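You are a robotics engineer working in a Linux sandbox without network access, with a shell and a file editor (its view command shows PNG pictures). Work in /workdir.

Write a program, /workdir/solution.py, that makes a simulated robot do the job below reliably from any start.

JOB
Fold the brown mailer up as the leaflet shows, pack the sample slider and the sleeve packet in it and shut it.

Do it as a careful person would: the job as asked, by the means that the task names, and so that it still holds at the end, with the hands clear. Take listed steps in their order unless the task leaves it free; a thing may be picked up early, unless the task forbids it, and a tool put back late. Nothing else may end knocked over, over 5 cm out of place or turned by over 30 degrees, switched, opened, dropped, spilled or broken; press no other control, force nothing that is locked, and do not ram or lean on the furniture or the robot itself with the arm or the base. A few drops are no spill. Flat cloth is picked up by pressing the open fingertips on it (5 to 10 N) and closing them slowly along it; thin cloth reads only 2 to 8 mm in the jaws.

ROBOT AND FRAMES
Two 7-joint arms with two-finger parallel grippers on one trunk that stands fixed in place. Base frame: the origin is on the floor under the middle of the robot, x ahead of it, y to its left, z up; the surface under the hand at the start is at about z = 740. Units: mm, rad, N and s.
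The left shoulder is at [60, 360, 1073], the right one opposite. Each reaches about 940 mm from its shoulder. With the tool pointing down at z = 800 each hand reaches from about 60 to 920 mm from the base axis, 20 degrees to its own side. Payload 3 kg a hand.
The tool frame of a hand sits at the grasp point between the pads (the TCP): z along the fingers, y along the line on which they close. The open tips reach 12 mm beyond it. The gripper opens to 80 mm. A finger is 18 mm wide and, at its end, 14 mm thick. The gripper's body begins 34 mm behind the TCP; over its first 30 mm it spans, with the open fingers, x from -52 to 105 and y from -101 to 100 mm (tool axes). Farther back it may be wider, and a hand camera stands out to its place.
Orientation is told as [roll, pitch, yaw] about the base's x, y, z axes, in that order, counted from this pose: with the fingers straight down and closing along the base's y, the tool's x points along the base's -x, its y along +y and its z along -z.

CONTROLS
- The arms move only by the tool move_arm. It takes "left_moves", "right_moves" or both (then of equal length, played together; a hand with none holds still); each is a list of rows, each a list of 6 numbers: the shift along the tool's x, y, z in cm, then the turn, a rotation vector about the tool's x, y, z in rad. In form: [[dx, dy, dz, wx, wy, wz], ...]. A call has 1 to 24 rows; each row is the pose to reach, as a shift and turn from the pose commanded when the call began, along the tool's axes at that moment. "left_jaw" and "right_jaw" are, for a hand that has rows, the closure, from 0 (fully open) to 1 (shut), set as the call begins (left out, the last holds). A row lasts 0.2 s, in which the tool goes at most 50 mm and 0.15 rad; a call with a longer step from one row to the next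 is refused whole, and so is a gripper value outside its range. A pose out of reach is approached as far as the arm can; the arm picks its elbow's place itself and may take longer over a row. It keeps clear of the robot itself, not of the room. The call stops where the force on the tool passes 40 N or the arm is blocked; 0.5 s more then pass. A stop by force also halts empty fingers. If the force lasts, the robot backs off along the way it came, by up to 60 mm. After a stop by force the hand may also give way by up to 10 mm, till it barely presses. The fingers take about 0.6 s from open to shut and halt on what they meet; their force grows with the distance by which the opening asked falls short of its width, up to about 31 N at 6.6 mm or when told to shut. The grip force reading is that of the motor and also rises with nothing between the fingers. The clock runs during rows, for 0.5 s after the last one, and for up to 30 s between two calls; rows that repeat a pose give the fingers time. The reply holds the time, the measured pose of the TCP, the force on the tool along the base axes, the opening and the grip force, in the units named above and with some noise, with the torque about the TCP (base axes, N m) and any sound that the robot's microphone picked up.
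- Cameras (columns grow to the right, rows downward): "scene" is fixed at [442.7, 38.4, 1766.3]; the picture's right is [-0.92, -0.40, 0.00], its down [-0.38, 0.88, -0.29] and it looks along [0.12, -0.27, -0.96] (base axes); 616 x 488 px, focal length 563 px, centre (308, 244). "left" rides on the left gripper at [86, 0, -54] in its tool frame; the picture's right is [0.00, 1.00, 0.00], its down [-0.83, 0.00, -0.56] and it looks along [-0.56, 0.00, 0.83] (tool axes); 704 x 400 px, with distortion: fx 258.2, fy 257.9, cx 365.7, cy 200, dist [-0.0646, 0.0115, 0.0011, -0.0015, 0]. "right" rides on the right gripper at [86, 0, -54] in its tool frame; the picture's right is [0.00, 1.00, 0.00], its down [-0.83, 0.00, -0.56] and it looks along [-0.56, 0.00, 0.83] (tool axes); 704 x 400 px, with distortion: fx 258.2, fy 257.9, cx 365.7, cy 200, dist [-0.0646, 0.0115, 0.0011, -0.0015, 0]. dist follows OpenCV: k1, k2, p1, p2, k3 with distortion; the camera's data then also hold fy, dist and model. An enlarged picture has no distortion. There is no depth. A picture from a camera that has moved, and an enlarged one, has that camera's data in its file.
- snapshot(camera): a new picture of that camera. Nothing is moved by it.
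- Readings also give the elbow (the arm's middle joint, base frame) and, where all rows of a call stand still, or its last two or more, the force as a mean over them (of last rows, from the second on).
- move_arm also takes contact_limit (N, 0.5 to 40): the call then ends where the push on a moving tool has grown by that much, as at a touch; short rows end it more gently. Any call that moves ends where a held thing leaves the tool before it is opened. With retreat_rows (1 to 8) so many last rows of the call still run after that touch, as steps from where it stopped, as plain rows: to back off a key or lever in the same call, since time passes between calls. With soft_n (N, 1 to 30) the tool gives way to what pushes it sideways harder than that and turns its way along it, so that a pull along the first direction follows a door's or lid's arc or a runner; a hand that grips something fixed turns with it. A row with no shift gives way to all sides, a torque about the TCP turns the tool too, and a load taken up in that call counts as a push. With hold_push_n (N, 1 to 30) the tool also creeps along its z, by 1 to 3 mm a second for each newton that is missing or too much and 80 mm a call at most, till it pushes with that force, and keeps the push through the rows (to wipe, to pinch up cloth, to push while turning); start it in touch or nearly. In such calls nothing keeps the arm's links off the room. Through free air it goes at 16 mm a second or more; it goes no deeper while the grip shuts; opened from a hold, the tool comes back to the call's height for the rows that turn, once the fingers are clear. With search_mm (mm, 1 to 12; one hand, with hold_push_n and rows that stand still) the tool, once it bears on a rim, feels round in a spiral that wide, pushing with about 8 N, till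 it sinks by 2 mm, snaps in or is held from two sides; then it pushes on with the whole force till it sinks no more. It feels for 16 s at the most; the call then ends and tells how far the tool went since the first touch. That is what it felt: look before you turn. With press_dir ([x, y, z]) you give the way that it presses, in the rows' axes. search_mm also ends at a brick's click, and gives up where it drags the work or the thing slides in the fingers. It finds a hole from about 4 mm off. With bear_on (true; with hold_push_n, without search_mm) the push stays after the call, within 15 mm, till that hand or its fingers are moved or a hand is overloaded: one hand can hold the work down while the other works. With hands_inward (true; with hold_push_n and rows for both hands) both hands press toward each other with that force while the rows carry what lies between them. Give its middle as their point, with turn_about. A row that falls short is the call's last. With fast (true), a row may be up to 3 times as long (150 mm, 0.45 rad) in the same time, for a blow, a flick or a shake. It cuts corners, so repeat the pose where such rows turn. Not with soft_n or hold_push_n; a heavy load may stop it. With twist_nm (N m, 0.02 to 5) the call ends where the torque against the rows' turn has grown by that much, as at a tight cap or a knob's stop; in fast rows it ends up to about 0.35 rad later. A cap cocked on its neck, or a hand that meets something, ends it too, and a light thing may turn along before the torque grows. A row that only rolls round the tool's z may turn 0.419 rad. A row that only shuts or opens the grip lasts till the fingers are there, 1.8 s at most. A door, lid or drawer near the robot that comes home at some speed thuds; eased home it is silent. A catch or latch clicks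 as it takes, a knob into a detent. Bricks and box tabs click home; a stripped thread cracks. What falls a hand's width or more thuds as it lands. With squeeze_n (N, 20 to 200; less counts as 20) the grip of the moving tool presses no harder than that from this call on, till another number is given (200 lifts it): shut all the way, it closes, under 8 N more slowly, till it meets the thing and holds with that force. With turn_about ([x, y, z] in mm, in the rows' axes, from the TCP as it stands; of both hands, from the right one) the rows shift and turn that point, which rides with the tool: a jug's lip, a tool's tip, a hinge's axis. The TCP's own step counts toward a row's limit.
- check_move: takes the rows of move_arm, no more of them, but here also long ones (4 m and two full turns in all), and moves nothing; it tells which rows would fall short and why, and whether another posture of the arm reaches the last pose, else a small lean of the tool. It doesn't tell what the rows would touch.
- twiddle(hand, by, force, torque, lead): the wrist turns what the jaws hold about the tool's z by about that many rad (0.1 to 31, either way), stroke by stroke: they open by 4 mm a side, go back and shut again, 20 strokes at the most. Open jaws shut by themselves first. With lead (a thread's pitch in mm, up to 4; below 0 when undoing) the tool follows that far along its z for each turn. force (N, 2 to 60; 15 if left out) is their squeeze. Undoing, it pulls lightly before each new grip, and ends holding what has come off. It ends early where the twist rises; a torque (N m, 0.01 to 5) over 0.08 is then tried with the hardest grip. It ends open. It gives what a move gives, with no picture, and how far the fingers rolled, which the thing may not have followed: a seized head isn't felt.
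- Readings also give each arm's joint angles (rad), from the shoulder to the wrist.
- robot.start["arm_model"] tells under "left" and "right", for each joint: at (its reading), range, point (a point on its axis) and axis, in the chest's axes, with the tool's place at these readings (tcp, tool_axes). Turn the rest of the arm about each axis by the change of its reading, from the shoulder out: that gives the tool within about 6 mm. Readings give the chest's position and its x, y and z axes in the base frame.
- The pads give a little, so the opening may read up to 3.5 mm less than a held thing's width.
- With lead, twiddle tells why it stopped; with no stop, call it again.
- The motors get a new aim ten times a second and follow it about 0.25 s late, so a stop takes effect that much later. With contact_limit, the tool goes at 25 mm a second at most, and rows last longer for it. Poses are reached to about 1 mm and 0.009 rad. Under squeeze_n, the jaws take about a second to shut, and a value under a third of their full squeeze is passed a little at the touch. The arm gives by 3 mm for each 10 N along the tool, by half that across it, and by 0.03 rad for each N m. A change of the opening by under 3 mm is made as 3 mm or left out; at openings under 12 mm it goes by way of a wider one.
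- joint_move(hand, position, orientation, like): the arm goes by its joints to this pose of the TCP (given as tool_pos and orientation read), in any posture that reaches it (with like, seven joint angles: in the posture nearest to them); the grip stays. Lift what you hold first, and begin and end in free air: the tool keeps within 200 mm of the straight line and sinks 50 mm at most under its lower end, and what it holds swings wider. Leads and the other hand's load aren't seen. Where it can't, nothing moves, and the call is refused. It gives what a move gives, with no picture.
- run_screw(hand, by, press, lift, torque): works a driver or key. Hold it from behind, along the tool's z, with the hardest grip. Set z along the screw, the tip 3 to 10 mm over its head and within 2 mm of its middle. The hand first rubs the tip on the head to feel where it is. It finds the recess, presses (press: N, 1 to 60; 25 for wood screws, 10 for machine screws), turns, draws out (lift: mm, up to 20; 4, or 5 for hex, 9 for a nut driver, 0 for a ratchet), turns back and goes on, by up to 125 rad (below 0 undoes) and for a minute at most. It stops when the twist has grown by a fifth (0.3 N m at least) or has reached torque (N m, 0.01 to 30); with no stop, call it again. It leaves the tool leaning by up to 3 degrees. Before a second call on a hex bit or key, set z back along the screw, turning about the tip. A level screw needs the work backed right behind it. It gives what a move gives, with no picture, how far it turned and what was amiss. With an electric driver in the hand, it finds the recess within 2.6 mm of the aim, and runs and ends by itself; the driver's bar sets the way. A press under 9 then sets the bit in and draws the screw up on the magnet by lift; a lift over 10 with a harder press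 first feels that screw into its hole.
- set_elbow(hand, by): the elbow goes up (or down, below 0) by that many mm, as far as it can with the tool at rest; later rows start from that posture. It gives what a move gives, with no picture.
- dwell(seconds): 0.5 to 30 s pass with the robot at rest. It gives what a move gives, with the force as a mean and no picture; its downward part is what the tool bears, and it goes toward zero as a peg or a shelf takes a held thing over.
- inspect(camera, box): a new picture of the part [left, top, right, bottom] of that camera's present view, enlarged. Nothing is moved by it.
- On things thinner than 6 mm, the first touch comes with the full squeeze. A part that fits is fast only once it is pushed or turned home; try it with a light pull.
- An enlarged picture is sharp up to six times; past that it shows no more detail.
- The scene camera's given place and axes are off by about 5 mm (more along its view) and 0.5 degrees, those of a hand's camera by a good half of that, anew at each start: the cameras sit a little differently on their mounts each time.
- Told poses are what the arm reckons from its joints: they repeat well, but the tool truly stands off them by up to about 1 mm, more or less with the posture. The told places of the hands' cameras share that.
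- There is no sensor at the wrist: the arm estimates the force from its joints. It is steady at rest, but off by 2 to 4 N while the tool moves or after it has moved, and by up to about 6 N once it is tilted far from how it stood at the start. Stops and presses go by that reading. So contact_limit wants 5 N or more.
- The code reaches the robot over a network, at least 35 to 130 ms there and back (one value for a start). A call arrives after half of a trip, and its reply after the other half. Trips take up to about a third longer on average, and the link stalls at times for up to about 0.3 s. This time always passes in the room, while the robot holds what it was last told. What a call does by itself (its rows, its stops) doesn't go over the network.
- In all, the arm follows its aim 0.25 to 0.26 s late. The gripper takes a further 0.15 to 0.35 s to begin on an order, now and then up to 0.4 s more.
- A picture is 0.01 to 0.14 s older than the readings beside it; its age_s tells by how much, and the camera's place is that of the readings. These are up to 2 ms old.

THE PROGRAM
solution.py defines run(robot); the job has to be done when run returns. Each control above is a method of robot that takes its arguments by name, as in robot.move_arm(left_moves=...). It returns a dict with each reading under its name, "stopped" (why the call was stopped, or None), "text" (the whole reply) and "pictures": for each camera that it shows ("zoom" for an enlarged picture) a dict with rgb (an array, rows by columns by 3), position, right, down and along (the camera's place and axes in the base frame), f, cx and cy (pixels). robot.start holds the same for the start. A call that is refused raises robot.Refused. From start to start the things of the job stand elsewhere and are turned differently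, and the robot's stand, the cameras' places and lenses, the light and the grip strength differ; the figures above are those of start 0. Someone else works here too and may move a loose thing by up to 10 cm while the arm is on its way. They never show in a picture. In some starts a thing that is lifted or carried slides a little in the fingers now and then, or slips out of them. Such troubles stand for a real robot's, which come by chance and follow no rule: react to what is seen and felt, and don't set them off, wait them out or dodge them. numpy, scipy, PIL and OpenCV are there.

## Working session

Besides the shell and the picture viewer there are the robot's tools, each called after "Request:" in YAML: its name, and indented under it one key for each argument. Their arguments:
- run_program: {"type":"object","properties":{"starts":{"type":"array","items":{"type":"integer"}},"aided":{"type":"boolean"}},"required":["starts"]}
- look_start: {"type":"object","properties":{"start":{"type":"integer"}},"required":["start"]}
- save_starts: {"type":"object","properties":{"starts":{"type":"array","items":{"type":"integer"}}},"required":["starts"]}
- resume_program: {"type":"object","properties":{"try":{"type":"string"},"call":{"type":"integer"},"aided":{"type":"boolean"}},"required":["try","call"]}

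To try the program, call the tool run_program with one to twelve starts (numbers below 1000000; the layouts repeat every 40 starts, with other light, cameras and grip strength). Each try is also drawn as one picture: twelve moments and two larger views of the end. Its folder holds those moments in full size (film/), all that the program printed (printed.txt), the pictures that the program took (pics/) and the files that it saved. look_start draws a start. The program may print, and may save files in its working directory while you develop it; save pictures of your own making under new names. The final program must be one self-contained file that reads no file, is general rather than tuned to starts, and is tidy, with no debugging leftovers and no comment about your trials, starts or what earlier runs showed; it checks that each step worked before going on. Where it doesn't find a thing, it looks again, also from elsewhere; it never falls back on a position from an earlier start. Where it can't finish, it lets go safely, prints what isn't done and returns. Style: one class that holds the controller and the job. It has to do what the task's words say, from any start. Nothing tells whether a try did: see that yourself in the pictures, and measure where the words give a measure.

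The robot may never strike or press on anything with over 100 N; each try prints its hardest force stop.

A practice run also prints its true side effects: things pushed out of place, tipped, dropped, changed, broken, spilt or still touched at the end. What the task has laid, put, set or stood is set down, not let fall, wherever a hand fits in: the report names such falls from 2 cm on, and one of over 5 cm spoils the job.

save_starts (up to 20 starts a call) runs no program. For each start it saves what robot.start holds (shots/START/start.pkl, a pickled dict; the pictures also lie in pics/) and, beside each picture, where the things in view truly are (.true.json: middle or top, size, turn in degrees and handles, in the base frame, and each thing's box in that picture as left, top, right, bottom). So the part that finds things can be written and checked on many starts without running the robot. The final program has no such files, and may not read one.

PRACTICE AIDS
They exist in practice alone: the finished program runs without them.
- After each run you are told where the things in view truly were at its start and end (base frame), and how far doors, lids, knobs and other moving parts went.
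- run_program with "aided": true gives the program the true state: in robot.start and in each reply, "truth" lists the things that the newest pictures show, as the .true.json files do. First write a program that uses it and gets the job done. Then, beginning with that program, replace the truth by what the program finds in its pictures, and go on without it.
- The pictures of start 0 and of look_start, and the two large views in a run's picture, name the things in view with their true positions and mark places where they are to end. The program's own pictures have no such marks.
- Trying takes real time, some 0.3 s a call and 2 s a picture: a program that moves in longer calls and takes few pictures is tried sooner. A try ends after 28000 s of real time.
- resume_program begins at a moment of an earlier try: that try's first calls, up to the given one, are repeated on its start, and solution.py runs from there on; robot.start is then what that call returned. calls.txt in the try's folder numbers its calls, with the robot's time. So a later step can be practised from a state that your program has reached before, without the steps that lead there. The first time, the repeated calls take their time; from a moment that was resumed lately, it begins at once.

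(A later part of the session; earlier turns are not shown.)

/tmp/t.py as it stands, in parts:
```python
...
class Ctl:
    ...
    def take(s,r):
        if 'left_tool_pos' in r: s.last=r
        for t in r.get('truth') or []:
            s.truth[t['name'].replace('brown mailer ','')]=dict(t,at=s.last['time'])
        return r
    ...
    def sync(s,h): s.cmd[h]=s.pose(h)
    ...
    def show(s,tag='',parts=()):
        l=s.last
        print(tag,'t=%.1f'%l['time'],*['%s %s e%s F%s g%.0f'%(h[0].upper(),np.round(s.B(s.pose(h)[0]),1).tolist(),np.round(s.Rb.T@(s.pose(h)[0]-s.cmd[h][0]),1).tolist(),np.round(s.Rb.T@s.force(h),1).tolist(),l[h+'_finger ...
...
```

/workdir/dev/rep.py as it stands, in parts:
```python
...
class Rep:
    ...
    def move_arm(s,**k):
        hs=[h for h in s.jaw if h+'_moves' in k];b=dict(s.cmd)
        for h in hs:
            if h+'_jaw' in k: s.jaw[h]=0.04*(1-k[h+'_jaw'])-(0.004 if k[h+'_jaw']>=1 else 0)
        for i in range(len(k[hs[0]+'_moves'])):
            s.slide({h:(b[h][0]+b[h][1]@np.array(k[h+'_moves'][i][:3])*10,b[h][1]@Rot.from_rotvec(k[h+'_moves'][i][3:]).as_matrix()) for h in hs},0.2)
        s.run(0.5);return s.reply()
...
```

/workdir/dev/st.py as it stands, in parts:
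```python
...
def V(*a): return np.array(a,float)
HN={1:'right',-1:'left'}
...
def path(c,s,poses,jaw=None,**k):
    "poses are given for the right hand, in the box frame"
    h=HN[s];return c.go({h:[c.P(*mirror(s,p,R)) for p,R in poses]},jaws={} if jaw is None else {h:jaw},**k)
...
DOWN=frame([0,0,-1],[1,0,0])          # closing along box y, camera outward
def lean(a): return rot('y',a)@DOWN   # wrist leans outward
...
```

Request:
resume_program:
  try: "runs/023_start6"
  call: 44
  aided: true

```text
start 6: the program ran to its end; ended at 133 s after 25 calls; force stops 2, the hardest at 40 N; side effects: sample box left inner is still touched; picture: runs/024_start6/film.png
truly, at the start (base frame, mm): brown mailer middle [496.0, 14.0, 741.0], turned 90.0 degrees; sample slider middle [631.0, 370.0, 749.0], turned -123.0 degrees; brown mailer inside top [492.0, 14.0, 743.0], turned 90.0 degrees; sleeve packet middle [674.0, -159.0, 749.0], turned -146.0 degrees; brown mailer left front ear middle [580.0, -100.0, 741.0], turned to -0.0 degrees (shut 90.0, open 0.0); brown mailer left wall top middle [496.0, -146.0, 741.0], turned to 0.0 degrees (shut 90.0, open 0.0); brown mailer left inner wall middle [496.0, -180.0, 741.0], turned to 0.0 degrees (shut 90.0, open 0.0); brown mailer left outer wall middle [496.0, -111.0, 741.0], turned to -0.0 degrees (shut 90.0, open 0.0); brown mailer front wall middle [581.0, 14.0, 741.0], turned to 0.0 degrees (shut 90.0, open 0.0); brown mailer left back ear middle [412.0, -100.0, 741.0], turned to 0.0 degrees (shut 90.0, open 0.0); brown mailer right inner wall middle [496.0, 208.0, 741.0], turned to 0.0 degrees (shut 90.0, open 0.0); brown mailer right wall top middle [496.0, 174.0, 741.0], turned to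 0.0 degrees (shut 90.0, open 0.0); brown mailer right front ear middle [580.0, 128.0, 741.0], turned to -0.0 degrees (shut 90.0, open 0.0); brown mailer right outer wall middle [496.0, 139.0, 741.0], turned to -0.0 degrees (shut 90.0, open 0.0); brown mailer back wall middle [410.0, 14.0, 741.0], turned to -0.0 degrees (shut 90.0, open 0.0); brown mailer right back ear middle [412.0, 128.0, 741.0], turned to -0.0 degrees (shut 90.0, open 0.0)
truly, at the end (base frame, mm): brown mailer middle [431.0, -1.0, 742.0], turned -85.0 degrees; sample slider middle [631.0, 370.0, 749.0], turned -123.0 degrees; brown mailer inside top [435.0, -1.0, 743.0], turned -85.0 degrees; sleeve packet middle [674.0, -159.0, 749.0], turned -146.0 degrees; brown mailer left inner wall middle [414.0, 192.0, 741.0], turned to 0.7 degrees (shut 90.0, open 0.0); brown mailer left wall top middle [417.0, 158.0, 741.0], turned to -0.6 degrees (shut 90.0, open 0.0); brown mailer left outer wall middle [420.0, 124.0, 741.0], turned to -0.0 degrees (shut 90.0, open 0.0); brown mailer front wall middle [346.0, -8.0, 742.0], turned to 0.4 degrees (shut 90.0, open 0.0); brown mailer left front ear middle [338.0, 105.0, 742.0], turned to 0.9 degrees (shut 90.0, open 0.0); brown mailer left back ear middle [505.0, 120.0, 742.0], turned to 1.1 degrees (shut 90.0, open 0.0); brown mailer right outer wall middle [442.0, -125.0, 742.0], turned to -0.0 degrees (shut 90.0, open 0.0); brown mailer right front ear middle [357.0, -121.0, 742.0], turned to 0.9 degrees (shut 90.0, open 0.0); brown mailer back wall middle [516.0, 6.0, 742.0], turned to -0.0 degrees (shut 90.0, open 0.0); brown mailer right wall top middle [445.0, -160.0, 742.0], turned to 0.2 degrees (shut 90.0, open 0.0); brown mailer right back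 ear middle [525.0, -107.0, 742.0], turned to 0.0 degrees (shut 90.0, open 0.0); brown mailer right inner wall middle [448.0, -194.0, 742.0], turned to 0.2 degrees (shut 90.0, open 0.0)
truly, parts that move: brown mailer left front ear turns from 90 (shut) to 0 (open) degrees: -0 at the start, -0 to 1 on the way, 0.9 at the end; brown mailer left wall top turns from 90 (shut) to 0 (open) degrees: 0 at the start, -0.6 to 0.3 on the way, -0.6 at the end; brown mailer left inner wall turns from 90 (shut) to 0 (open) degrees: 0 at the start, 0 to 0.7 on the way, 0.7 at the end; brown mailer left outer wall turns from 90 (shut) to 0 (open) degrees: -0 at the start, -0.4 to 10 on the way, -0 at the end; brown mailer front wall turns from 90 (shut) to 0 (open) degrees: 0 at the start, 0 to 14.9 on the way, 0.4 at the end; brown mailer left back ear turns from 90 (shut) to 0 (open) degrees: 0 at the start, 0 to 9.4 on the way, 1.1 at the end; brown mailer right inner wall turns from 90 (shut) to 0 (open) degrees: 0 at the start, 0 to 0.2 on the way, 0.2 at the end; brown mailer right wall top turns from 90 (shut) to 0 (open) degrees: 0 at the start, 0 to 0.3 on the way, 0.2 at the end
  NOTE ['stopped in row 4 (left hand): at 40 N ']
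[at] t=73 box=[0.0, 0.0, 1.0],-90.0 L F[1, -2, 4] g10 R F[-1, 1, -1] g80 
[lifted] t=77 box=[1.0, 15.0, 23.0],-83.0 L F[0, 5, 13] g0 R F[5, -7, -6] g80 front=15 back=6 L.outer=10 L.back ear=9 L.wing=8
[in] t=78 box=[2.0, 10.0, 1.0],-85.0 L F[-1, 1, 4] g0 R F[-1, 1, -2] g80 
[pinch] t=81 box=[2.0, 10.0, 1.0],-85.0 L F[-1, 1, 3] g0 R F[-1, 1, -2] g0 
[up] t=87 box=[2.0, 10.0, 2.0],-85.0 L F[-2, -4, 16] g0 R F[-1, 2, 0] g0 
[112] t=90 box=[2.0, 10.0, 2.0],-85.0 L F[-2, -3, 15] g0 R F[1, 1, 0] g0 
[free] t=92 box=[2.0, 10.0, 2.0],-85.0 L F[0, 0, 1] g0 R F[0, 2, 0] g0 
[145] t=94 box=[2.0, 10.0, 2.0],-85.0 L F[-1, -1, 3] g0 R F[-1, 2, 1] g0 
[held] t=104 box=[2.0, 10.0, 2.0],-85.0 L F[-1, -1, 2] g0 R F[-1, 3, 0] g0 
[back] t=108 box=[2.0, 10.0, 2.0],-85.0 L F[0, -1, 2] g0 R F[0, 0, -2] g0 
[hold] t=113 box=[0.0, 0.0, 2.0],-85.0 L F[-4, -3, 22] g80 R F[1, 0, -1] g0 
[let go] t=116 box=[0.0, 0.0, 2.0],-85.0 L F[-4, -3, 23] g80 R F[0, 2, -1] g48 
[before] t=118 box=[0.0, 0.0, 2.0],-85.0 L F[-3, -3, 21] g80 R F[1, 0, -1] g80 
[over] t=122 box=[0.0, 0.0, 2.0],-85.0 L F[-3, -3, 22] g80 R F[1, 1, 1] g80 
[off] t=133 box=[0.0, 0.0, 2.0],-85.0 L F[-3, -2, 22] g80 R F[0, 0, -2] g80
```

```bash
cd /workdir; ls; ls dev runs; wc -l dev/*.py; cat dev/lib.py
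```

```text
dev
pics
runs
shots
solution.py
start0
dev:
e1.py
e2.py
e3.py
e4.py
e5.py
last.sh
lib.py
mk.sh
rect.py
rep.py
st.py
t.sh

runs:
003_start2
004_start2
005_start3
006_start3
007_start3
008_start3
009_start3
010_start3
011_start3
012_start3
013_start3
014_start3
015_start3
016_start3
017_start3
018_start3
019_start3
020_start3
021_start3
022_start6
023_start6
024_start6
   16 dev/e1.py
   32 dev/e2.py
   16 dev/e3.py
    5 dev/e4.py
    2 dev/e5.py
   89 dev/lib.py
   22 dev/rect.py
  142 dev/rep.py
  105 dev/st.py
  429 total
import numpy as np, json, cv2, time
from PIL import Image
from scipy.spatial.transform import Rotation as Rot
R0=np.diag([-1.,1.,-1.])
def rpy2R(o): return Rot.from_euler('xyz',o).as_matrix()@R0
def R2rpy(R): return Rot.from_matrix(R@R0).as_euler('xyz')
def rot(axis,deg):
    a={'x':[1,0,0],'y':[0,1,0],'z':[0,0,1]}.get(axis,None) if isinstance(axis,str) else axis
    a=np.array(a,float); return Rot.from_rotvec(a/np.linalg.norm(a)*np.radians(deg)).as_matrix()
def frame(z,x):
    z=np.array(z,float);z/=np.linalg.norm(z);x=np.array(x,float);x-=z*(x@z);x/=np.linalg.norm(x)
    return np.column_stack([x,np.cross(z,x),z])
def project(pic,P):
    P=np.atleast_2d(P)-pic['position']
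    v=np.stack([P@pic['right'],P@pic['down'],P@pic['along']],1)
    x,y=v[:,0]/v[:,2],v[:,1]/v[:,2]
    if pic.get('dist') is not None:
        k1,k2,p1,p2,k3=pic['dist'];r2=x*x+y*y;g=1+k1*r2+k2*r2**2+k3*r2**3
        x,y=x*g+2*p1*x*y+p2*(r2+2*x*x),y*g+p1*(r2+2*y*y)+2*p2*x*y
    return np.stack([pic['cx']+pic['f']*x,pic['cy']+pic.get('fy',pic['f'])*y],1)
def loadpic(path):
    d=json.load(open(path[:-4]+'.json'))
    for k in ('position','right','down','along'): d[k]=np.array(d[k])
    d['rgb']=np.array(Image.open(path).convert('RGB'));return d
class Ctl:
    def __init__(s,robot):
        s.r=robot;s.last=robot.start;s.cmd={};s.truth={};s.take(robot.start)
        for h in('left','right'): s.sync(h)
    def take(s,r):
        if 'left_tool_pos' in r: s.last=r
        for t in r.get('truth') or []:
            s.truth[t['name'].replace('brown mailer ','')]=dict(t,at=s.last['time'])
        return r
    def pose(s,h): return np.array(s.last[h+'_tool_pos'],float),rpy2R(s.last[h+'_orientation'])
    def sync(s,h): s.cmd[h]=s.pose(h)
    def force(s,h): return np.array(s.last[h+'_wrist_force'])
    def jm(s,h,p,R,**k):
        s.take(s.r.joint_move(hand=h,position=[float(a) for a in p],orientation=[float(a) for a in R2rpy(R)],**k));s.cmd[h]=(np.array(p,float),R)
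    def go(s,paths,step=40,astep=0.13,jaws={},hold=0,**kw):
        "paths: hand -> list of (p,R); equal lengths"
        hs=list(paths);n=len(paths[hs[0]]);rows={h:[] for h in hs};prev={h:s.cmd[h] for h in hs}
        for i in range(n):
            m=1
            for h in hs:
                p,R=paths[h][i];p0,Ra=prev[h]
                m=max(m,int(np.ceil(np.linalg.norm(p-p0)/step-1e-6)),int(np.ceil(Rot.from_matrix(Ra.T@R).magnitude()/astep-1e-6)))
            for h in hs:
                p,R=paths[h][i];p=np.array(p,float);p0,Ra=prev[h];w=Rot.from_matrix(Ra.T@R).as_rotvec()
                for j in range(1,m+1): rows[h].append((p0+(p-p0)*j/m,Ra@Rot.from_rotvec(w*j/m).as_matrix()))
                prev[h]=(p,R)
        for h in hs: rows[h]+= [rows[h][-1]]*hold
        N=len(rows[hs[0]])
        for a in range(0,N,24):
            args=dict(kw)
            for h in hs:
                p0,Ra=s.cmd[h]
                args[h+'_moves']=[[float(v) for v in np.r_[Ra.T@(p-p0)/10,Rot.from_matrix(Ra.T@R).as_rotvec()]] for p,R in rows[h][a:a+24]]
                if h in jaws and a==0: args[h+'_jaw']=jaws[h]
            r=s.take(s.r.move_arm(**args))
            notes=[l for l in r['text'].split('\n') if l and not l.startswith(('left_','right_','time','chest','left joints','right joints','stops so far'))]
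            if notes: print('  NOTE',[n.replace('(the readings are from after the stop); the commanded pose is now the measured one','').replace('the force on the tool passed its limit ','') for n in notes])
            if r['stopped']:
                for h in ('left','right'): s.sync(h)
                return r
            for h in hs: s.cmd[h]=rows[h][a:a+24][-1]
            if any('short' in l for l in notes):
                for h in hs: s.sync(h)
        return r
    def show(s,tag='',parts=()):
        l=s.last
        print(tag,'t=%.1f'%l['time'],*['%s %s e%s F%s g%.0f'%(h[0].upper(),np.round(s.B(s.pose(h)[0]),1).tolist(),np.round(s.Rb.T@(s.pose(h)[0]-s.cmd[h][0]),1).tolist(),np.round(s.Rb.T@s.force(h),1).tolist(),l[h+'_finger_gap']) for h in('left','right')],{k:(s.truth[k]['now'] if s.truth[k]['at']==l['time'] else '?') for k in parts if k in s.truth})
    def setbox(s):
        t=s.truth['brown mailer'];s.pb=np.array(t['centre'][:2]+[740.]);s.Rb=rot('z',t['yaw'])
    def W(s,p): return s.pb+s.Rb@np.array(p,float)
    def B(s,p): return s.Rb.T@(p-s.pb)
    def P(s,p,R): return (s.W(p),s.Rb@R)
    def mv(s,h,p,R=None,**k):
        R=s.cmd[h][1] if R is None else s.Rb@R
        return s.go({h:[(s.W(p),R)]},**k)
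    def tr(s,parts):
        s.take(s.r.dwell(seconds=0.5));return {k:s.truth[k]['now'] for k in parts if k in s.truth}
    def note(s,tag,parts=None):
        l=s.last;A={k:v['now'] for k,v in s.truth.items() if 'now' in v and v['at']==l['time'] and (abs(v['now'])>2 if parts is None else any(p in k for p in parts))}
        sh=lambda k:k.replace('right ','R.').replace('left ','L.').replace(' wall','').replace(' flap','').replace('lid w','w')
        t=s.truth['brown mailer']
        print(f"[{tag}] t={l['time']:.0f} box={np.round(s.B(np.array(t['centre'])),1).tolist()},{t['yaw']:.1f}",*['%s F%s g%.0f'%(h[0].upper(),np.round(s.Rb.T@s.force(h)).astype(int).tolist(),l[h+'_finger_gap']) for h in('left','right')],' '.join(f'{sh(k)}={v:.0f}' for k,v in A.items()))
        if type(s.r).__name__=='Rep': print('      ',s.r.contacts())
    def view(s,*a,**k):
        if type(s.r).__name__=='Rep': s.r.view(*a,**k)
```

```bash
cd /workdir; cat dev/st.py; cat dev/e5.py dev/e4.py dev/mk.sh dev/t.sh dev/last.sh
```

```text
def D(a): return np.radians(a)
def cs(a): return np.cos(D(a)),np.sin(D(a))
def V(*a): return np.array(a,float)
HN={1:'right',-1:'left'}
def mirror(s,p,R):
    M=np.diag([s,1.,1.]);return M@np.array(p,float),M@R@np.diag([1.,s,1.])
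def path(c,s,poses,jaw=None,**k):
    "poses are given for the right hand, in the box frame"
    h=HN[s];return c.go({h:[c.P(*mirror(s,p,R)) for p,R in poses]},jaws={} if jaw is None else {h:jaw},**k)
def jump(c,s,p,R): c.jm(HN[s],*c.P(*mirror(s,p,R)))
DOWN=frame([0,0,-1],[1,0,0])          # closing along box y, camera outward
def lean(a): return rot('y',a)@DOWN   # wrist leans outward
def wallgrip(th,psi,x=45,r=52,beta=0,dz=0,comp=0):
    "hand on the front wall while the floor stands at th about the back crease"
    ct,st=cs(th);cp,sp=cs(psi)
    q=V(x,54-(108-comp)*ct-r*cp,1.5+dz+(108-comp)*st+r*sp)
    return q,rot('x',90-psi)@lean(beta)
def backfold(c):
    R=rot('x',35)@DOWN
    def edge(a,r=62.3):
        ca,sa=cs(a);return V(45,-54-r*ca-1.5*sa,1.5+r*sa-1.5*ca)-R@V(0,40,4),R
    jump(c,-1,V(75,30,120),lean(20));jump(c,1,edge(0,75)[0]+V(0,0,70),R)
    path(c,-1,[(V(75,30,27),lean(20))],jaw=1);path(c,-1,[(V(75,30,12.5),lean(20))],step=3)
    path(c,1,[edge(0,75),edge(-8,75),edge(-8)],jaw=0);c.note('at');c.view(90,5,tag='at')
    path(c,1,[edge(a) for a in range(0,57,8)],step=8);c.note('lifted');c.view(90,5,tag='lifted')
    path(c,1,[wallgrip(0,55)],step=10);c.note('in')
    path(c,1,[wallgrip(0,55)],jaw=1,hold=5);c.note('pinch');c.view(90,5,tag='pinch')
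    path(c,-1,[(V(75,30,35),lean(20)),(V(60,205,35),lean(30)),(V(60,205,27),lean(30))]);path(c,-1,[(V(60,205,13),lean(30))],step=3)
    path(c,1,[wallgrip(0,a) for a in (65,78,90)]);c.note('up')
    path(c,1,[wallgrip(t,max(90,t-8),comp=min(2,t/15)) for t in range(8,113,8)]);c.note('112');c.view(90,5,tag='112')
    path(c,-1,[(V(60,207,22),lean(30)),(V(70,222,30),lean(30)),(V(250,222,110),lean(30))]);c.note('free')
    path(c,1,[wallgrip(t,max(90,t-8),comp=2) for t in range(118,143,6)]);c.note('145');c.view(90,5,tag='145')
    c.take(c.r.dwell(seconds=9));c.note('held')
    path(c,1,[wallgrip(t,max(90,t-8),comp=1) for t in list(range(140,0,-10))+[0]]);c.note('back');c.view(90,5,tag='back')
def hold_side(c,s):
    path(c,s,[(V(180,0,120),DOWN)],jaw=0);path(c,s,[(V(180,0,22),DOWN)]);path(c,s,[(V(180,0,9.5),DOWN)],step=3)
def frontfold(c):
    hold_side(c,-1);c.note('hold')
    path(c,1,[wallgrip(0,90)],jaw=0.4,hold=3)
    path(c,1,[(V(45,-54,110),DOWN)]);c.note('let go')
    def pt(a,r=50):
        ca,sa=cs(a);R=rot('x',max(0,min(30,85-a)))@DOWN
        return V(30,-54-r*ca-1.5*sa,1.5+r*sa-1.5*ca)-R@V(0,51.5,11.5),R
    path(c,1,[(V(30,-150,110),DOWN),pt(35)],jaw=0);c.note('before')
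    path(c,1,[pt(a) for a in range(50,141,10)],step=12);c.note('over');c.view(90,5,tag='over')
    c.take(c.r.dwell(seconds=9))
    path(c,1,[pt(a) for a in range(135,60,-15)]);c.note('off');c.view(60,30,tag='off')
def table_edge(p):
    xs=np.arange(230,520,2.);ys=np.arange(-450,450,5.)
    X,Y=np.meshgrid(xs,ys,indexing='ij');uv=project(p,np.c_[X.ravel(),Y.ravel(),np.full(X.size,740)]).astype(np.float32)
    im=cv2.remap(p['rgb'],uv[:,0].reshape(X.shape),uv[:,1].reshape(X.shape),cv2.INTER_LINEAR).astype(float).mean(2)+1
    g=np.clip(np.log(im[4:]/im[:-4]),-.5,.5).mean(1);return xs[2+g.argmax()]
def park(c):
    c.jm('left',V(350,600,1100),R0);c.jm('right',V(350,-600,1100),R0)
def drag(c,goal):
    c.setbox();yaw=c.truth['brown mailer']['yaw'];d=(-90-yaw+180)%360-180
    a=c.pb+V(0,0,11.5);b=V(*goal,751.5)
    c.jm('right',a+V(0,0,100),rot('z',-d/2)@R0)
    c.go({'right':[(a+V(0,0,10),rot('z',-d/2)@R0)]},jaws={'right':0});c.go({'right':[(a,rot('z',-d/2)@R0)]},step=3);c.note('press')
    c.go({'right':[(b,rot('z',d/2)@R0)]},step=10,astep=0.06);c.note('dragged')
    c.go({'right':[(b+V(0,0,150),rot('z',d/2)@R0)]});c.setbox();print(c.pb,c.truth['brown mailer']['yaw'])
def wrap(a): return (a+180)%360-180
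def touch(c,spots,R=R0,top=755.3):
    "press both closed hands down on the given spots; returns measured heights"
    c.go({h:[(V(*p,top+8),R)] for h,p in spots.items()},jaws={h:1 for h in spots})
    c.go({h:[(V(*p,top-3.5),R)] for h,p in spots.items()},step=4,hold=1)
    z={h:c.pose(h)[0][2] for h in spots};print('touch',z,[c.force(h).tolist() for h in spots])
    c.go({h:[(V(*p,top+12),R)] for h,p in spots.items()});return z
def notch(p,yaw,sx,sy,gap):
    Rz=rot('z',yaw);half=lambda n:8.9*abs(n[0])+13*abs(n[1])
    return (V(*p,0)+Rz@V(sx*(139.6+gap+half(Rz[:,0])),sy*(55.5+gap+half(Rz[:,1])),0))[:2]
def cage(c,goal,turn):
    for _ in range(4):
        c.setbox();p0=c.pb[:2];y0=c.truth['brown mailer']['yaw']
        left=wrap(-90-y0)
        if abs(left)>100 and left*turn<0: left+=360*turn
        if abs(left)<2 and np.linalg.norm(p0-goal)<5: return
        best=None
        for sx in(1,-1):
            for sy in(1,-1):
                lam=wrap(y0+np.degrees(np.arctan2(sy*66,sx*150))+90)
                if abs(lam)>78: continue
                d=np.clip(lam+left,-78,78)-lam
                k=(round(abs(left-d)),max(abs(lam),abs(lam+d)))
                if best is None or k<best[0]: best=(k,sx,sy,d)
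        _,sx,sy,d=best;p1=p0+(goal-p0)*(d/left if abs(left)>20 else 1);print('stroke',sx,sy,d,p1)
        S={'right':(sx,sy),'left':(-sx,-sy)}
        on={h:c.W([s[0]*145,0,0])[:2] for h,s in S.items()}
        out={h:notch(p0,y0,*s,12) for h,s in S.items()}
        on={h:(c.W([s[0]*120,0,0])[:2]) for h,s in S.items()}
        c.go({h:[(V(p0[0],p0[1]+(250 if h=='left' else -250),880),R0),(V(*out[h],860),R0)] for h in S})
        z={h:752.3 for h in S}
        c.go({h:[(V(*out[h],762),R0)] for h in S},jaws={h:1 for h in S})
        dz={h:1.3 for h in S}
        def to(pts,**k):
            r=c.go({h:[(V(*q[h],z[h]+dz[h]),R0) for q in pts] for h in S},**k)
            e={h:c.pose(h)[0][2]-z[h] for h in S};print(' %.1f/%.1f'%tuple(e.values()),end='')
            for h in S: dz[h]+=0.8*(1.3-e[h])
        to([out]);to([out])
        to([{h:notch(p0,y0,*s,1) for h,s in S.items()}],step=4)
        n=int(np.ceil((abs(D(d))*165+np.linalg.norm(p1-p0))/40))
        for i in range(n):
            to([{h:notch(p0+(p1-p0)*t,y0+d*t,*s,1) for h,s in S.items()} for t in (i+np.arange(1,5)/4)/n])
        c.go({h:[(V(*notch(p1,y0+d,*s,5),765),R0),(V(*notch(p1,y0+d,*s,5),860),R0)] for h,s in S.items()})
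        t=c.truth['brown mailer'];print('\nerr',np.array(t['centre'][:2])-p1,wrap(t['yaw']-y0-d))
def run(robot):
    c=Ctl(robot);c.setbox();backfold(c);c.setbox();frontfold(c)
def run(robot):
    c=Ctl(robot);xe=344
    cage(c,V(xe+76,0),-1)
    c.setbox();c.jm('left',V(400,400,1000),R0)
    backfold(c);c.setbox();frontfold(c)
#!/bin/bash
cat /workdir/dev/lib.py "$@" > /workdir/solution.py
#!/bin/bash
# run an experiment on the local replica
cd /workdir/dev; (cat lib.py "$@"; echo "
if __name__=='__main__':
    from rep import Rep
    r=Rep();t0=time.time();run(r);print('real %.0f s'%(time.time()-t0))
    if r.film: r.sheet()") > /tmp/t.py; PYTHONPATH=/workdir/dev:$PYTHONPATH python /tmp/t.py
#!/bin/bash
d=$(ls -d /workdir/runs/* | sort -V | tail -1); echo $d; date; cat $d/printed.txt
```

```bash
cd /workdir; cat dev/rep.py; ls start0/pics shots/6 shots/6/pics runs/024_start6; cat runs/023_start6/calls.txt | cut -c1-150 | tail -8
```

```text
"Rough local replica: card blank + two free hands, same calls as the robot (aided), for designing motions."
import numpy as np, mujoco, pickle, copy
from scipy.spatial.transform import Rotation as Rot
from scipy.spatial import ConvexHull
from PIL import Image, ImageDraw
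R0=np.diag([-1.,1.,-1.])
def rect(x0,x1,y0,y1): return [(x0,y0),(x1,y0),(x1,y1),(x0,y1)]
P={} # name: parent, hinge point, axis, length, outline
P['floor']=(None,None,None,0,rect(-93.3,93.3,-54,54))
P['front wall']=('floor',(0,-54),(-1,0,0),180,rect(-90,90,-116.3,-54))
P['back wall']=('floor',(0,54),(1,0,0),180,rect(-90,90,54,117))
P['lid']=('back wall',(0,117),(1,0,0),164,rect(-82,82,117,221.5))
P['tuck flap']=('lid',(0,221.5),(1,0,0),156,[(-78,221.5),(78,221.5),(78,260),(73,273),(60,278),(-60,278),(-73,273),(-78,260)])
for n,s in (('right',1),('left',-1)):
    m=lambda L,t=1:[(s*x,t*y) for x,y in L]
    ear=[(90,57.2),(139.6,57.2),(139.6,100),(115,113.5),(90,115)]
    P[n+' front ear']=('front wall',(s*90,0),(0,-s,0),58,m(ear,-1))
    P[n+' back ear']=('back wall',(s*90,0),(0,-s,0),58,m(ear))
    P[n+' outer wall']=('floor',(s*93.3,0),(0,-s,0),108,m(rect(93.3,156.3,-55.5,55.5)))
    P[n+' wall top']=(n+' outer wall',(s*156.3,0),(0,-s,0),103,m(rect(156.3,163.1,-51.3,51.3)))
    P[n+' inner wall']=(n+' wall top',(s*163.1,0),(0,-s,0),103,m(rect(163.1,224,-50.5,50.5)))
    P[n+' lid wing']=('lid',(s*82,0),(0,-s,0),96,m([(82,119),(100,124),(115,138),(136.5,163),(136.5,195),(120,208),(82,215)]))
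def box(x0,x1,y0,y1,z0,z1): return [(x,y,z) for x in(x0,x1) for y in(y0,y1) for z in(z0,z1)]
def ring(r,z): return [(r*np.cos(a),r*np.sin(a),z) for a in np.linspace(0,6.283,12,endpoint=False)]
HAND={'palm':box(-20,20,-98,98,-34,-35)+box(-27,27,-101,101,-55,-56)+box(-31,31,-101,101,-92,-100),
 'block':box(-52,-25,-15,15,-80,-43),'cam':box(79,105,-16,16,-80,-52),'mount':box(25,80,-12,12,-95,-75),
 'wrist':ring(45,-100)+ring(50,-150)+ring(50,-290)}
def finger(s): return {'tip':box(-8.5,8.5,0,s*12,-5.5,12),'shank':box(-9,9,s*1.5,s*13,-5.6,-5.5)+box(-10.5,10.5,s*1.5,s*24,-34,-24)}
K=0.15/61*57.3/180  # N m / rad / mm
class Refused(Exception): pass
class Rep:
    Refused=Refused
    def __init__(s,pos=(520,0),yaw=-90,mu=0.6,pad=1.0,card=0.5,k=K,items=(),edge=444):
        s.V={};A=[]
        def mesh(n,v):
            v=np.array(v,float)/1000;s.V[n]=v;A.append(f'<mesh name="{n}" vertex="{" ".join("%.5f"%x for x in v.ravel())}"/>')
        def shape(n):
            v=s.V[n];lo,hi=v.min(0),v.max(0)
            if len(v)==8 and np.all(np.isclose(v,lo)|np.isclose(v,hi)): return 'type="box" pos="%f %f %f" size="%f %f %f"'%(*(lo+hi)/2,*(hi-lo)/2)
            return f'type="mesh" mesh="{n}"'
        def body(n):
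            par,h,ax,L,o=P[n];mesh(n,[(x,y,z) for x,y in o for z in(-1.5,1.5)])
            j='<freejoint name="floor"/>' if par is None else f'<joint name="{n}" pos="{h[0]/1e3} {h[1]/1e3} 0" axis="{ax[0]} {ax[1]} {ax[2]}" range="-12 178" stiffness="{k*L}" frictionloss="{k*L*0.138}" damping="{k*L*0.03}" armature="2e-5" solreffriction="0.004 1" solimpfriction="0.999 0.9999 0.001" solreflimit="0.004 1"/>'
            at=f'pos="{pos[0]/1e3} {pos[1]/1e3} 0.7415" euler="0 0 {yaw}"' if par is None else ''
            return f'<body name="{n}" {at}>{j}<geom name="{n}" {shape(n)} density="150" friction="{card} 0 0"/>'+''.join(body(c) for c in P if P[c][0]==n)+'</body>'
        W=body('floor');E=AC=''
        for h in('left','right'):
            g=''
            for n,v in HAND.items(): mesh(h+' '+n,v);g+=f'<geom name="{h} {n}" type="mesh" mesh="{h} {n}" friction="0.5 0 0" mass="0"/>'
            for f,sg in(('a',1),('b',-1)):
                g+=f'<body gravcomp="1"><joint name="{h}{f}" type="slide" axis="0 {sg} 0" range="0 0.04" damping="60" armature="0.5"/>'
                for n,v in finger(sg).items(): mesh(f'{h} {n}{f}',v);g+=f'<geom name="{h} {n}{f}" {shape(f"{h} {n}{f}")} friction="{pad if n=="tip" else 0.6} 0 0" mass="0.02"/>'
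                g+='</body>'
            W+=f'<body name="{h}" gravcomp="1"><inertial pos="0 0 0" mass="2" diaginertia="0.02 0.02 0.02"/>'+''.join(f'<joint name="{h}{i}" type="slide" axis="{a}" stiffness="2800" damping="200"/>' for i,a in enumerate(('1 0 0','0 1 0','0 0 1')))+f'<joint name="{h}r" type="ball" stiffness="33" damping="2"/>{g}</body>'
            E+=f'<joint joint1="{h}a" joint2="{h}b" solref="0.004 1"/>';AC+=f'<position name="{h}" joint="{h}a" kp="18800" forcerange="-62 62"/>'
        for n,size,p,yw in items:
            mesh(n,box(*[v for a in size for v in(-a/2,a/2)]));W+=f'<body name="{n}" pos="{p[0]/1e3} {p[1]/1e3} {.74+size[2]/2e3}" euler="0 0 {yw}"><freejoint/><geom name="{n}" type="mesh" mesh="{n}" mass="0.04" friction="0.5 0 0"/></body>'
        s.items=[i[0] for i in items]
        s.xml=f'<mujoco><option timestep="0.002" integrator="implicitfast" cone="elliptic" impratio="10" noslip_iterations="3"><flag multiccd="enable"/></option><default><geom solref="0.006 1" solimp="0.995 0.9995 0.001"/></default><asset>{"".join(A)}</asset><worldbody><geom name="table" type="box" size=".5 .7 .02" pos="{edge/1e3+.5} 0 0.72" friction="{mu} 0 0"/>{W}</worldbody><equality>{E}</equality><actuator>{AC}</actuator></mujoco>'
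        s.m=mujoco.MjModel.from_xml_string(s.xml);s.d=mujoco.MjData(s.m)
        s.names=[n for n in P if n!='floor'];s.qa=np.array([s.m.joint(n).qposadr[0] for n in s.names])
        s.cmd={};s.jaw={};s.log={};s.film=[];s.verbose=True;s.latched={}
        for h,y in(('left',500),('right',-500)):
            s.aim(h,np.array([400,y,1100.]),R0);a=s.m.joint(h+'0').qposadr[0];s.d.qpos[a:a+7]=s.m.qpos_spring[a:a+7]
            s.d.qpos[a+7:a+9]=0.04;s.jaw[h]=0.04;s.d.actuator(h).ctrl=0.04
        s.run(0.1);s.start=s.reply()
    def aim(s,h,p,R):
        a=s.m.joint(h+'0').qposadr[0];s.m.qpos_spring[a:a+3]=p/1e3;q=Rot.from_matrix(R).as_quat();s.m.qpos_spring[a+3:a+7]=[q[3],*q[:3]];s.cmd[h]=(p,R)
    def run(s,T):
        m,d=s.m,s.d;f=np.zeros(6)
        for i in range(int(round(T/0.02))):
            for h in s.jaw: c=d.actuator(h).ctrl;c[0]+=np.clip(s.jaw[h]-c[0],-.0014,.0014)
            mujoco.mj_step(m,d,10)
            q=np.degrees(d.qpos[s.qa]);q0=np.degrees(m.qpos_spring[s.qa])
            for lo,hi,r in((np.minimum(0.555*(q-23.4),q-23.4),q+31,1),(np.minimum(0.63*(q-20.5),q-20.5),q+27,0.02/3)):
                q0=q0+r*(np.clip(q0,lo,hi)-q0)
            m.qpos_spring[s.qa]=np.radians(q0)
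            if i%3==0:
                F={}
                for k in range(d.ncon):
                    a,b=m.geom(d.contact.geom1[k]).name,m.geom(d.contact.geom2[k]).name
                    if 'table' in(a,b) and (a in P or b in P) or a[:-1]==b[:-1]: continue
                    mujoco.mj_contactForce(m,d,k,f);key=(a,b) if b in P or b=='table' else (b,a);F[key]=F.get(key,0)+f[0]
                for key,v in F.items():
                    if v>0.15: s.log[key]=max(s.log.get(key,0),v)
    def pose(s,h): b=s.d.body(h);return b.xpos*1e3,b.xmat.reshape(3,3).copy()
    def reply(s):
        r={'time':s.d.time,'stopped':None,'text':'','pictures':{}}
        for h in s.jaw:
            p,R=s.pose(h);r[h+'_tool_pos']=p.tolist();r[h+'_orientation']=Rot.from_matrix(R@R0).as_euler('xyz').tolist()
            r[h+'_wrist_force']=(2.8*(p-s.cmd[h][0])).tolist();r[h+'_finger_gap']=s.d.joint(h+'a').qpos[0]*2e3
        def th(n,b):
            M=s.d.body(b).xmat.reshape(3,3);return dict(name=n,centre=(s.d.body(b).xpos*1e3).tolist(),yaw=np.degrees(np.arctan2(M[1,0],M[0,0])))
        r['truth']=[th('brown mailer','floor')]+[th(n,n) for n in s.items]+[dict(name='brown mailer '+n,now=round(float(a),1)) for n,a in zip(s.names,np.degrees(s.d.qpos[s.qa]))]
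        return r
    def slide(s,goal,T):
        a={h:s.cmd[h] for h in goal};n=max(1,int(round(T/0.04)))
        w={h:Rot.from_matrix(a[h][1].T@goal[h][1]).as_rotvec() for h in goal}
        for i in range(1,n+1):
            for h in goal: s.aim(h,a[h][0]+(goal[h][0]-a[h][0])*i/n,a[h][1]@Rot.from_rotvec(w[h]*i/n).as_matrix())
            s.run(0.04)
    def move_arm(s,**k):
        hs=[h for h in s.jaw if h+'_moves' in k];b=dict(s.cmd)
        for h in hs:
            if h+'_jaw' in k: s.jaw[h]=0.04*(1-k[h+'_jaw'])-(0.004 if k[h+'_jaw']>=1 else 0)
        for i in range(len(k[hs[0]+'_moves'])):
            s.slide({h:(b[h][0]+b[h][1]@np.array(k[h+'_moves'][i][:3])*10,b[h][1]@Rot.from_rotvec(k[h+'_moves'][i][3:]).as_matrix()) for h in hs},0.2)
        s.run(0.5);return s.reply()
    def joint_move(s,hand,position,orientation,**k):
        s.slide({hand:(np.array(position),Rot.from_euler('xyz',orientation).as_matrix()@R0)},1.);s.run(.3);return s.reply()
    def dwell(s,seconds): s.run(seconds);return s.reply()
    def snapshot(s,camera): return s.reply()
    def contacts(s):
        t=', '.join(f'{a}|{b} {v:.1f}' for (a,b),v in s.log.items()).replace('right ','R.').replace('left ','L.').replace(' wall','');s.log={};return t
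    def save(s,f,extra=None): pickle.dump((s.d.qpos.copy(),s.m.qpos_spring.copy(),s.d.ctrl.copy(),s.cmd,s.jaw,s.d.time,extra),open(f,'wb'))
    def load(s,f):
        q,qs,c,s.cmd,s.jaw,s.d.time,extra=pickle.load(open(f,'rb'));s.d.qpos[:]=q;s.m.qpos_spring[:]=qs;s.d.ctrl[:]=c;mujoco.mj_forward(s.m,s.d);s.start=s.reply();return extra
    def view(s,az,el,span=520,size=400,tag='',c=None):
        az,el=np.radians(az),np.radians(el);f=-np.array([-np.cos(el)*np.cos(az),np.cos(el)*np.sin(az),np.sin(el)])
        r=np.cross(f,[0,0,1.]);r/=np.linalg.norm(r);u=np.cross(r,f)
        c=np.r_[s.d.body('floor').xpos[:2],.83] if c is None else np.array(c)/1e3
        img=np.full((size,size,3),235,np.uint8);zb=np.full((size,size),1e9);Y,X=np.mgrid[:size,:size]
        for n,v in s.V.items():
            b=s.d.body(s.m.geom(n).bodyid[0]);w=v@b.xmat.reshape(3,3).T+b.xpos-c
            q=np.stack([size/2+w@r*1e3*size/span,size/2-w@u*1e3*size/span,w@f],1);H=ConvexHull(w)
            col=np.array((200,150,90) if n in P else (60,200,60) if n in s.items else (90,120,220) if n[0]=='l' else (220,100,100),float)
            if 'ear' in n or 'wing' in n or 'tuck' in n: col=np.array([225,200,90.])
            if 'tip' in n: col*=.5
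            for t,e in zip(H.simplices,H.equations):
                if e[:3]@f>-1e-4: continue
                a,b_,c_=q[t];lo=np.maximum(np.floor(q[t].min(0)[:2]).astype(int),0);hi=np.minimum(np.ceil(q[t].max(0)[:2]).astype(int)+1,size)
                if (hi<=lo).any(): continue
                sl=(slice(lo[1],hi[1]),slice(lo[0],hi[0]));x,y=X[sl]-a[0],Y[sl]-a[1];e1,e2=b_-a,c_-a;D=e1[0]*e2[1]-e1[1]*e2[0]
                if abs(D)<1e-6: continue
                l1=(x*e2[1]-y*e2[0])/D;l2=(y*e1[0]-x*e1[1])/D;z=a[2]+l1*e1[2]+l2*e2[2]
                k=(l1>=0)&(l2>=0)&(l1+l2<=1)&(z<zb[sl]);zb[sl][k]=z[k];img[sl][k]=col*(.62+.38*(e[:3]@(-.55*f+.7*u+.45*r)))
        ed=(np.abs(np.diff(zb,axis=0,append=zb[-1:]))>.006)|(np.abs(np.diff(zb,axis=1,append=zb[:,-1:]))>.006);img[ed]//=2
        im=Image.fromarray(img);ImageDraw.Draw(im).text((3,3),tag,fill=(0,0,0));s.film.append(im)
    def sheet(s,f='/tmp/rep.png',cols=4):
        n=len(s.film);z=s.film[0].size[0];o=Image.new('RGB',(z*min(cols,n),z*((n+cols-1)//cols)),'white')
        for i,im in enumerate(s.film): o.paste(im,(i%cols*z,i//cols*z))
        o.save(f);s.film=[]
runs/024_start6:
calls.txt
film
film.png
printed.txt
solution.py

shots/6:
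pics
start.pkl

shots/6/pics:
000_left.json
000_left.png
000_left.true.json
000_right.json
000_right.png
000_right.true.json
000_scene.json
000_scene.png
000_scene.true.json

start0/pics:
000_left.json
000_left.png
000_right.json
000_right.png
000_scene.json
000_scene.png
58 102.5 s move_arm
59 104.1 s move_arm
60 105.5 s move_arm
61 106.5 s move_arm
62 108.7 s move_arm
63 111.9 s move_arm
64 121.5 s dwell
65 123.3 s move_arm
```

View /workdir/start0/pics/000_scene.png

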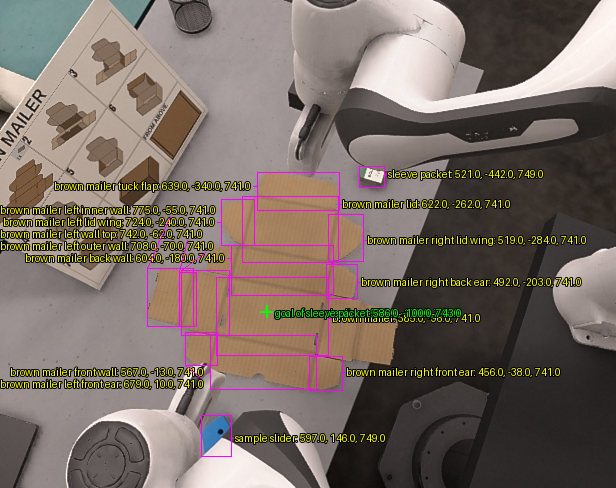

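```bash
cd /workdir; python - <<'E'
import re
s=open('dev/st.py').read()
s=s.replace('''def backfold(c):''','''def drop(R):
    "how far the closed fingertips reach below the TCP"
    return abs(R[2,0])*8.9+abs(R[2,1])*13+abs(R[2,2])*12.3
def press(c,s,p,R,n=12,half=13):
    "bear down on the card at p"
    h=HN[s];p=V(*p)+V(0,0,abs(R[2,0])*8.9+abs(R[2,1])*half+abs(R[2,2])*12.3)
    path(c,s,[(p+V(0,0,12),R)]);path(c,s,[(p+V(0,0,1.5),R)],step=6)
    if type(c.r).__name__=='Rep': return path(c,s,[(p-V(0,0,n/2.8),R)],step=3)
    r=c.take(c.r.move_arm(**{h+'_moves':[[0]*6]*6},hold_push_n=n,bear_on=True,press_dir=[float(a) for a in c.cmd[h][1].T@V(0,0,-1)]))
    c.show('press');print(r['stopped'],r['text'].split('\\n')[-3:]);c.sync(h)
def backfold(c):''')
s=s.replace("path(c,-1,[(V(75,30,27),lean(20))],jaw=1);path(c,-1,[(V(75,30,12.5),lean(20))],step=3)","path(c,-1,[(V(75,30,60),lean(20))],jaw=1,hold=3);press(c,-1,(75,30,3),lean(20))")
s=s.replace("(V(60,205,35),lean(30)),(V(60,205,27),lean(30))]);path(c,-1,[(V(60,205,13),lean(30))],step=3)","(V(60,205,35),lean(30))]);press(c,-1,(60,205,3),lean(30))")
s=s.replace("path(c,s,[(V(180,0,22),DOWN)]);path(c,s,[(V(180,0,9.5),DOWN)],step=3)","press(c,s,(180,0,3),DOWN,15)")
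open('dev/st.py','w').write(s)
E
dev/mk.sh dev/st.py dev/e5.py
```

```text
(no output)
```

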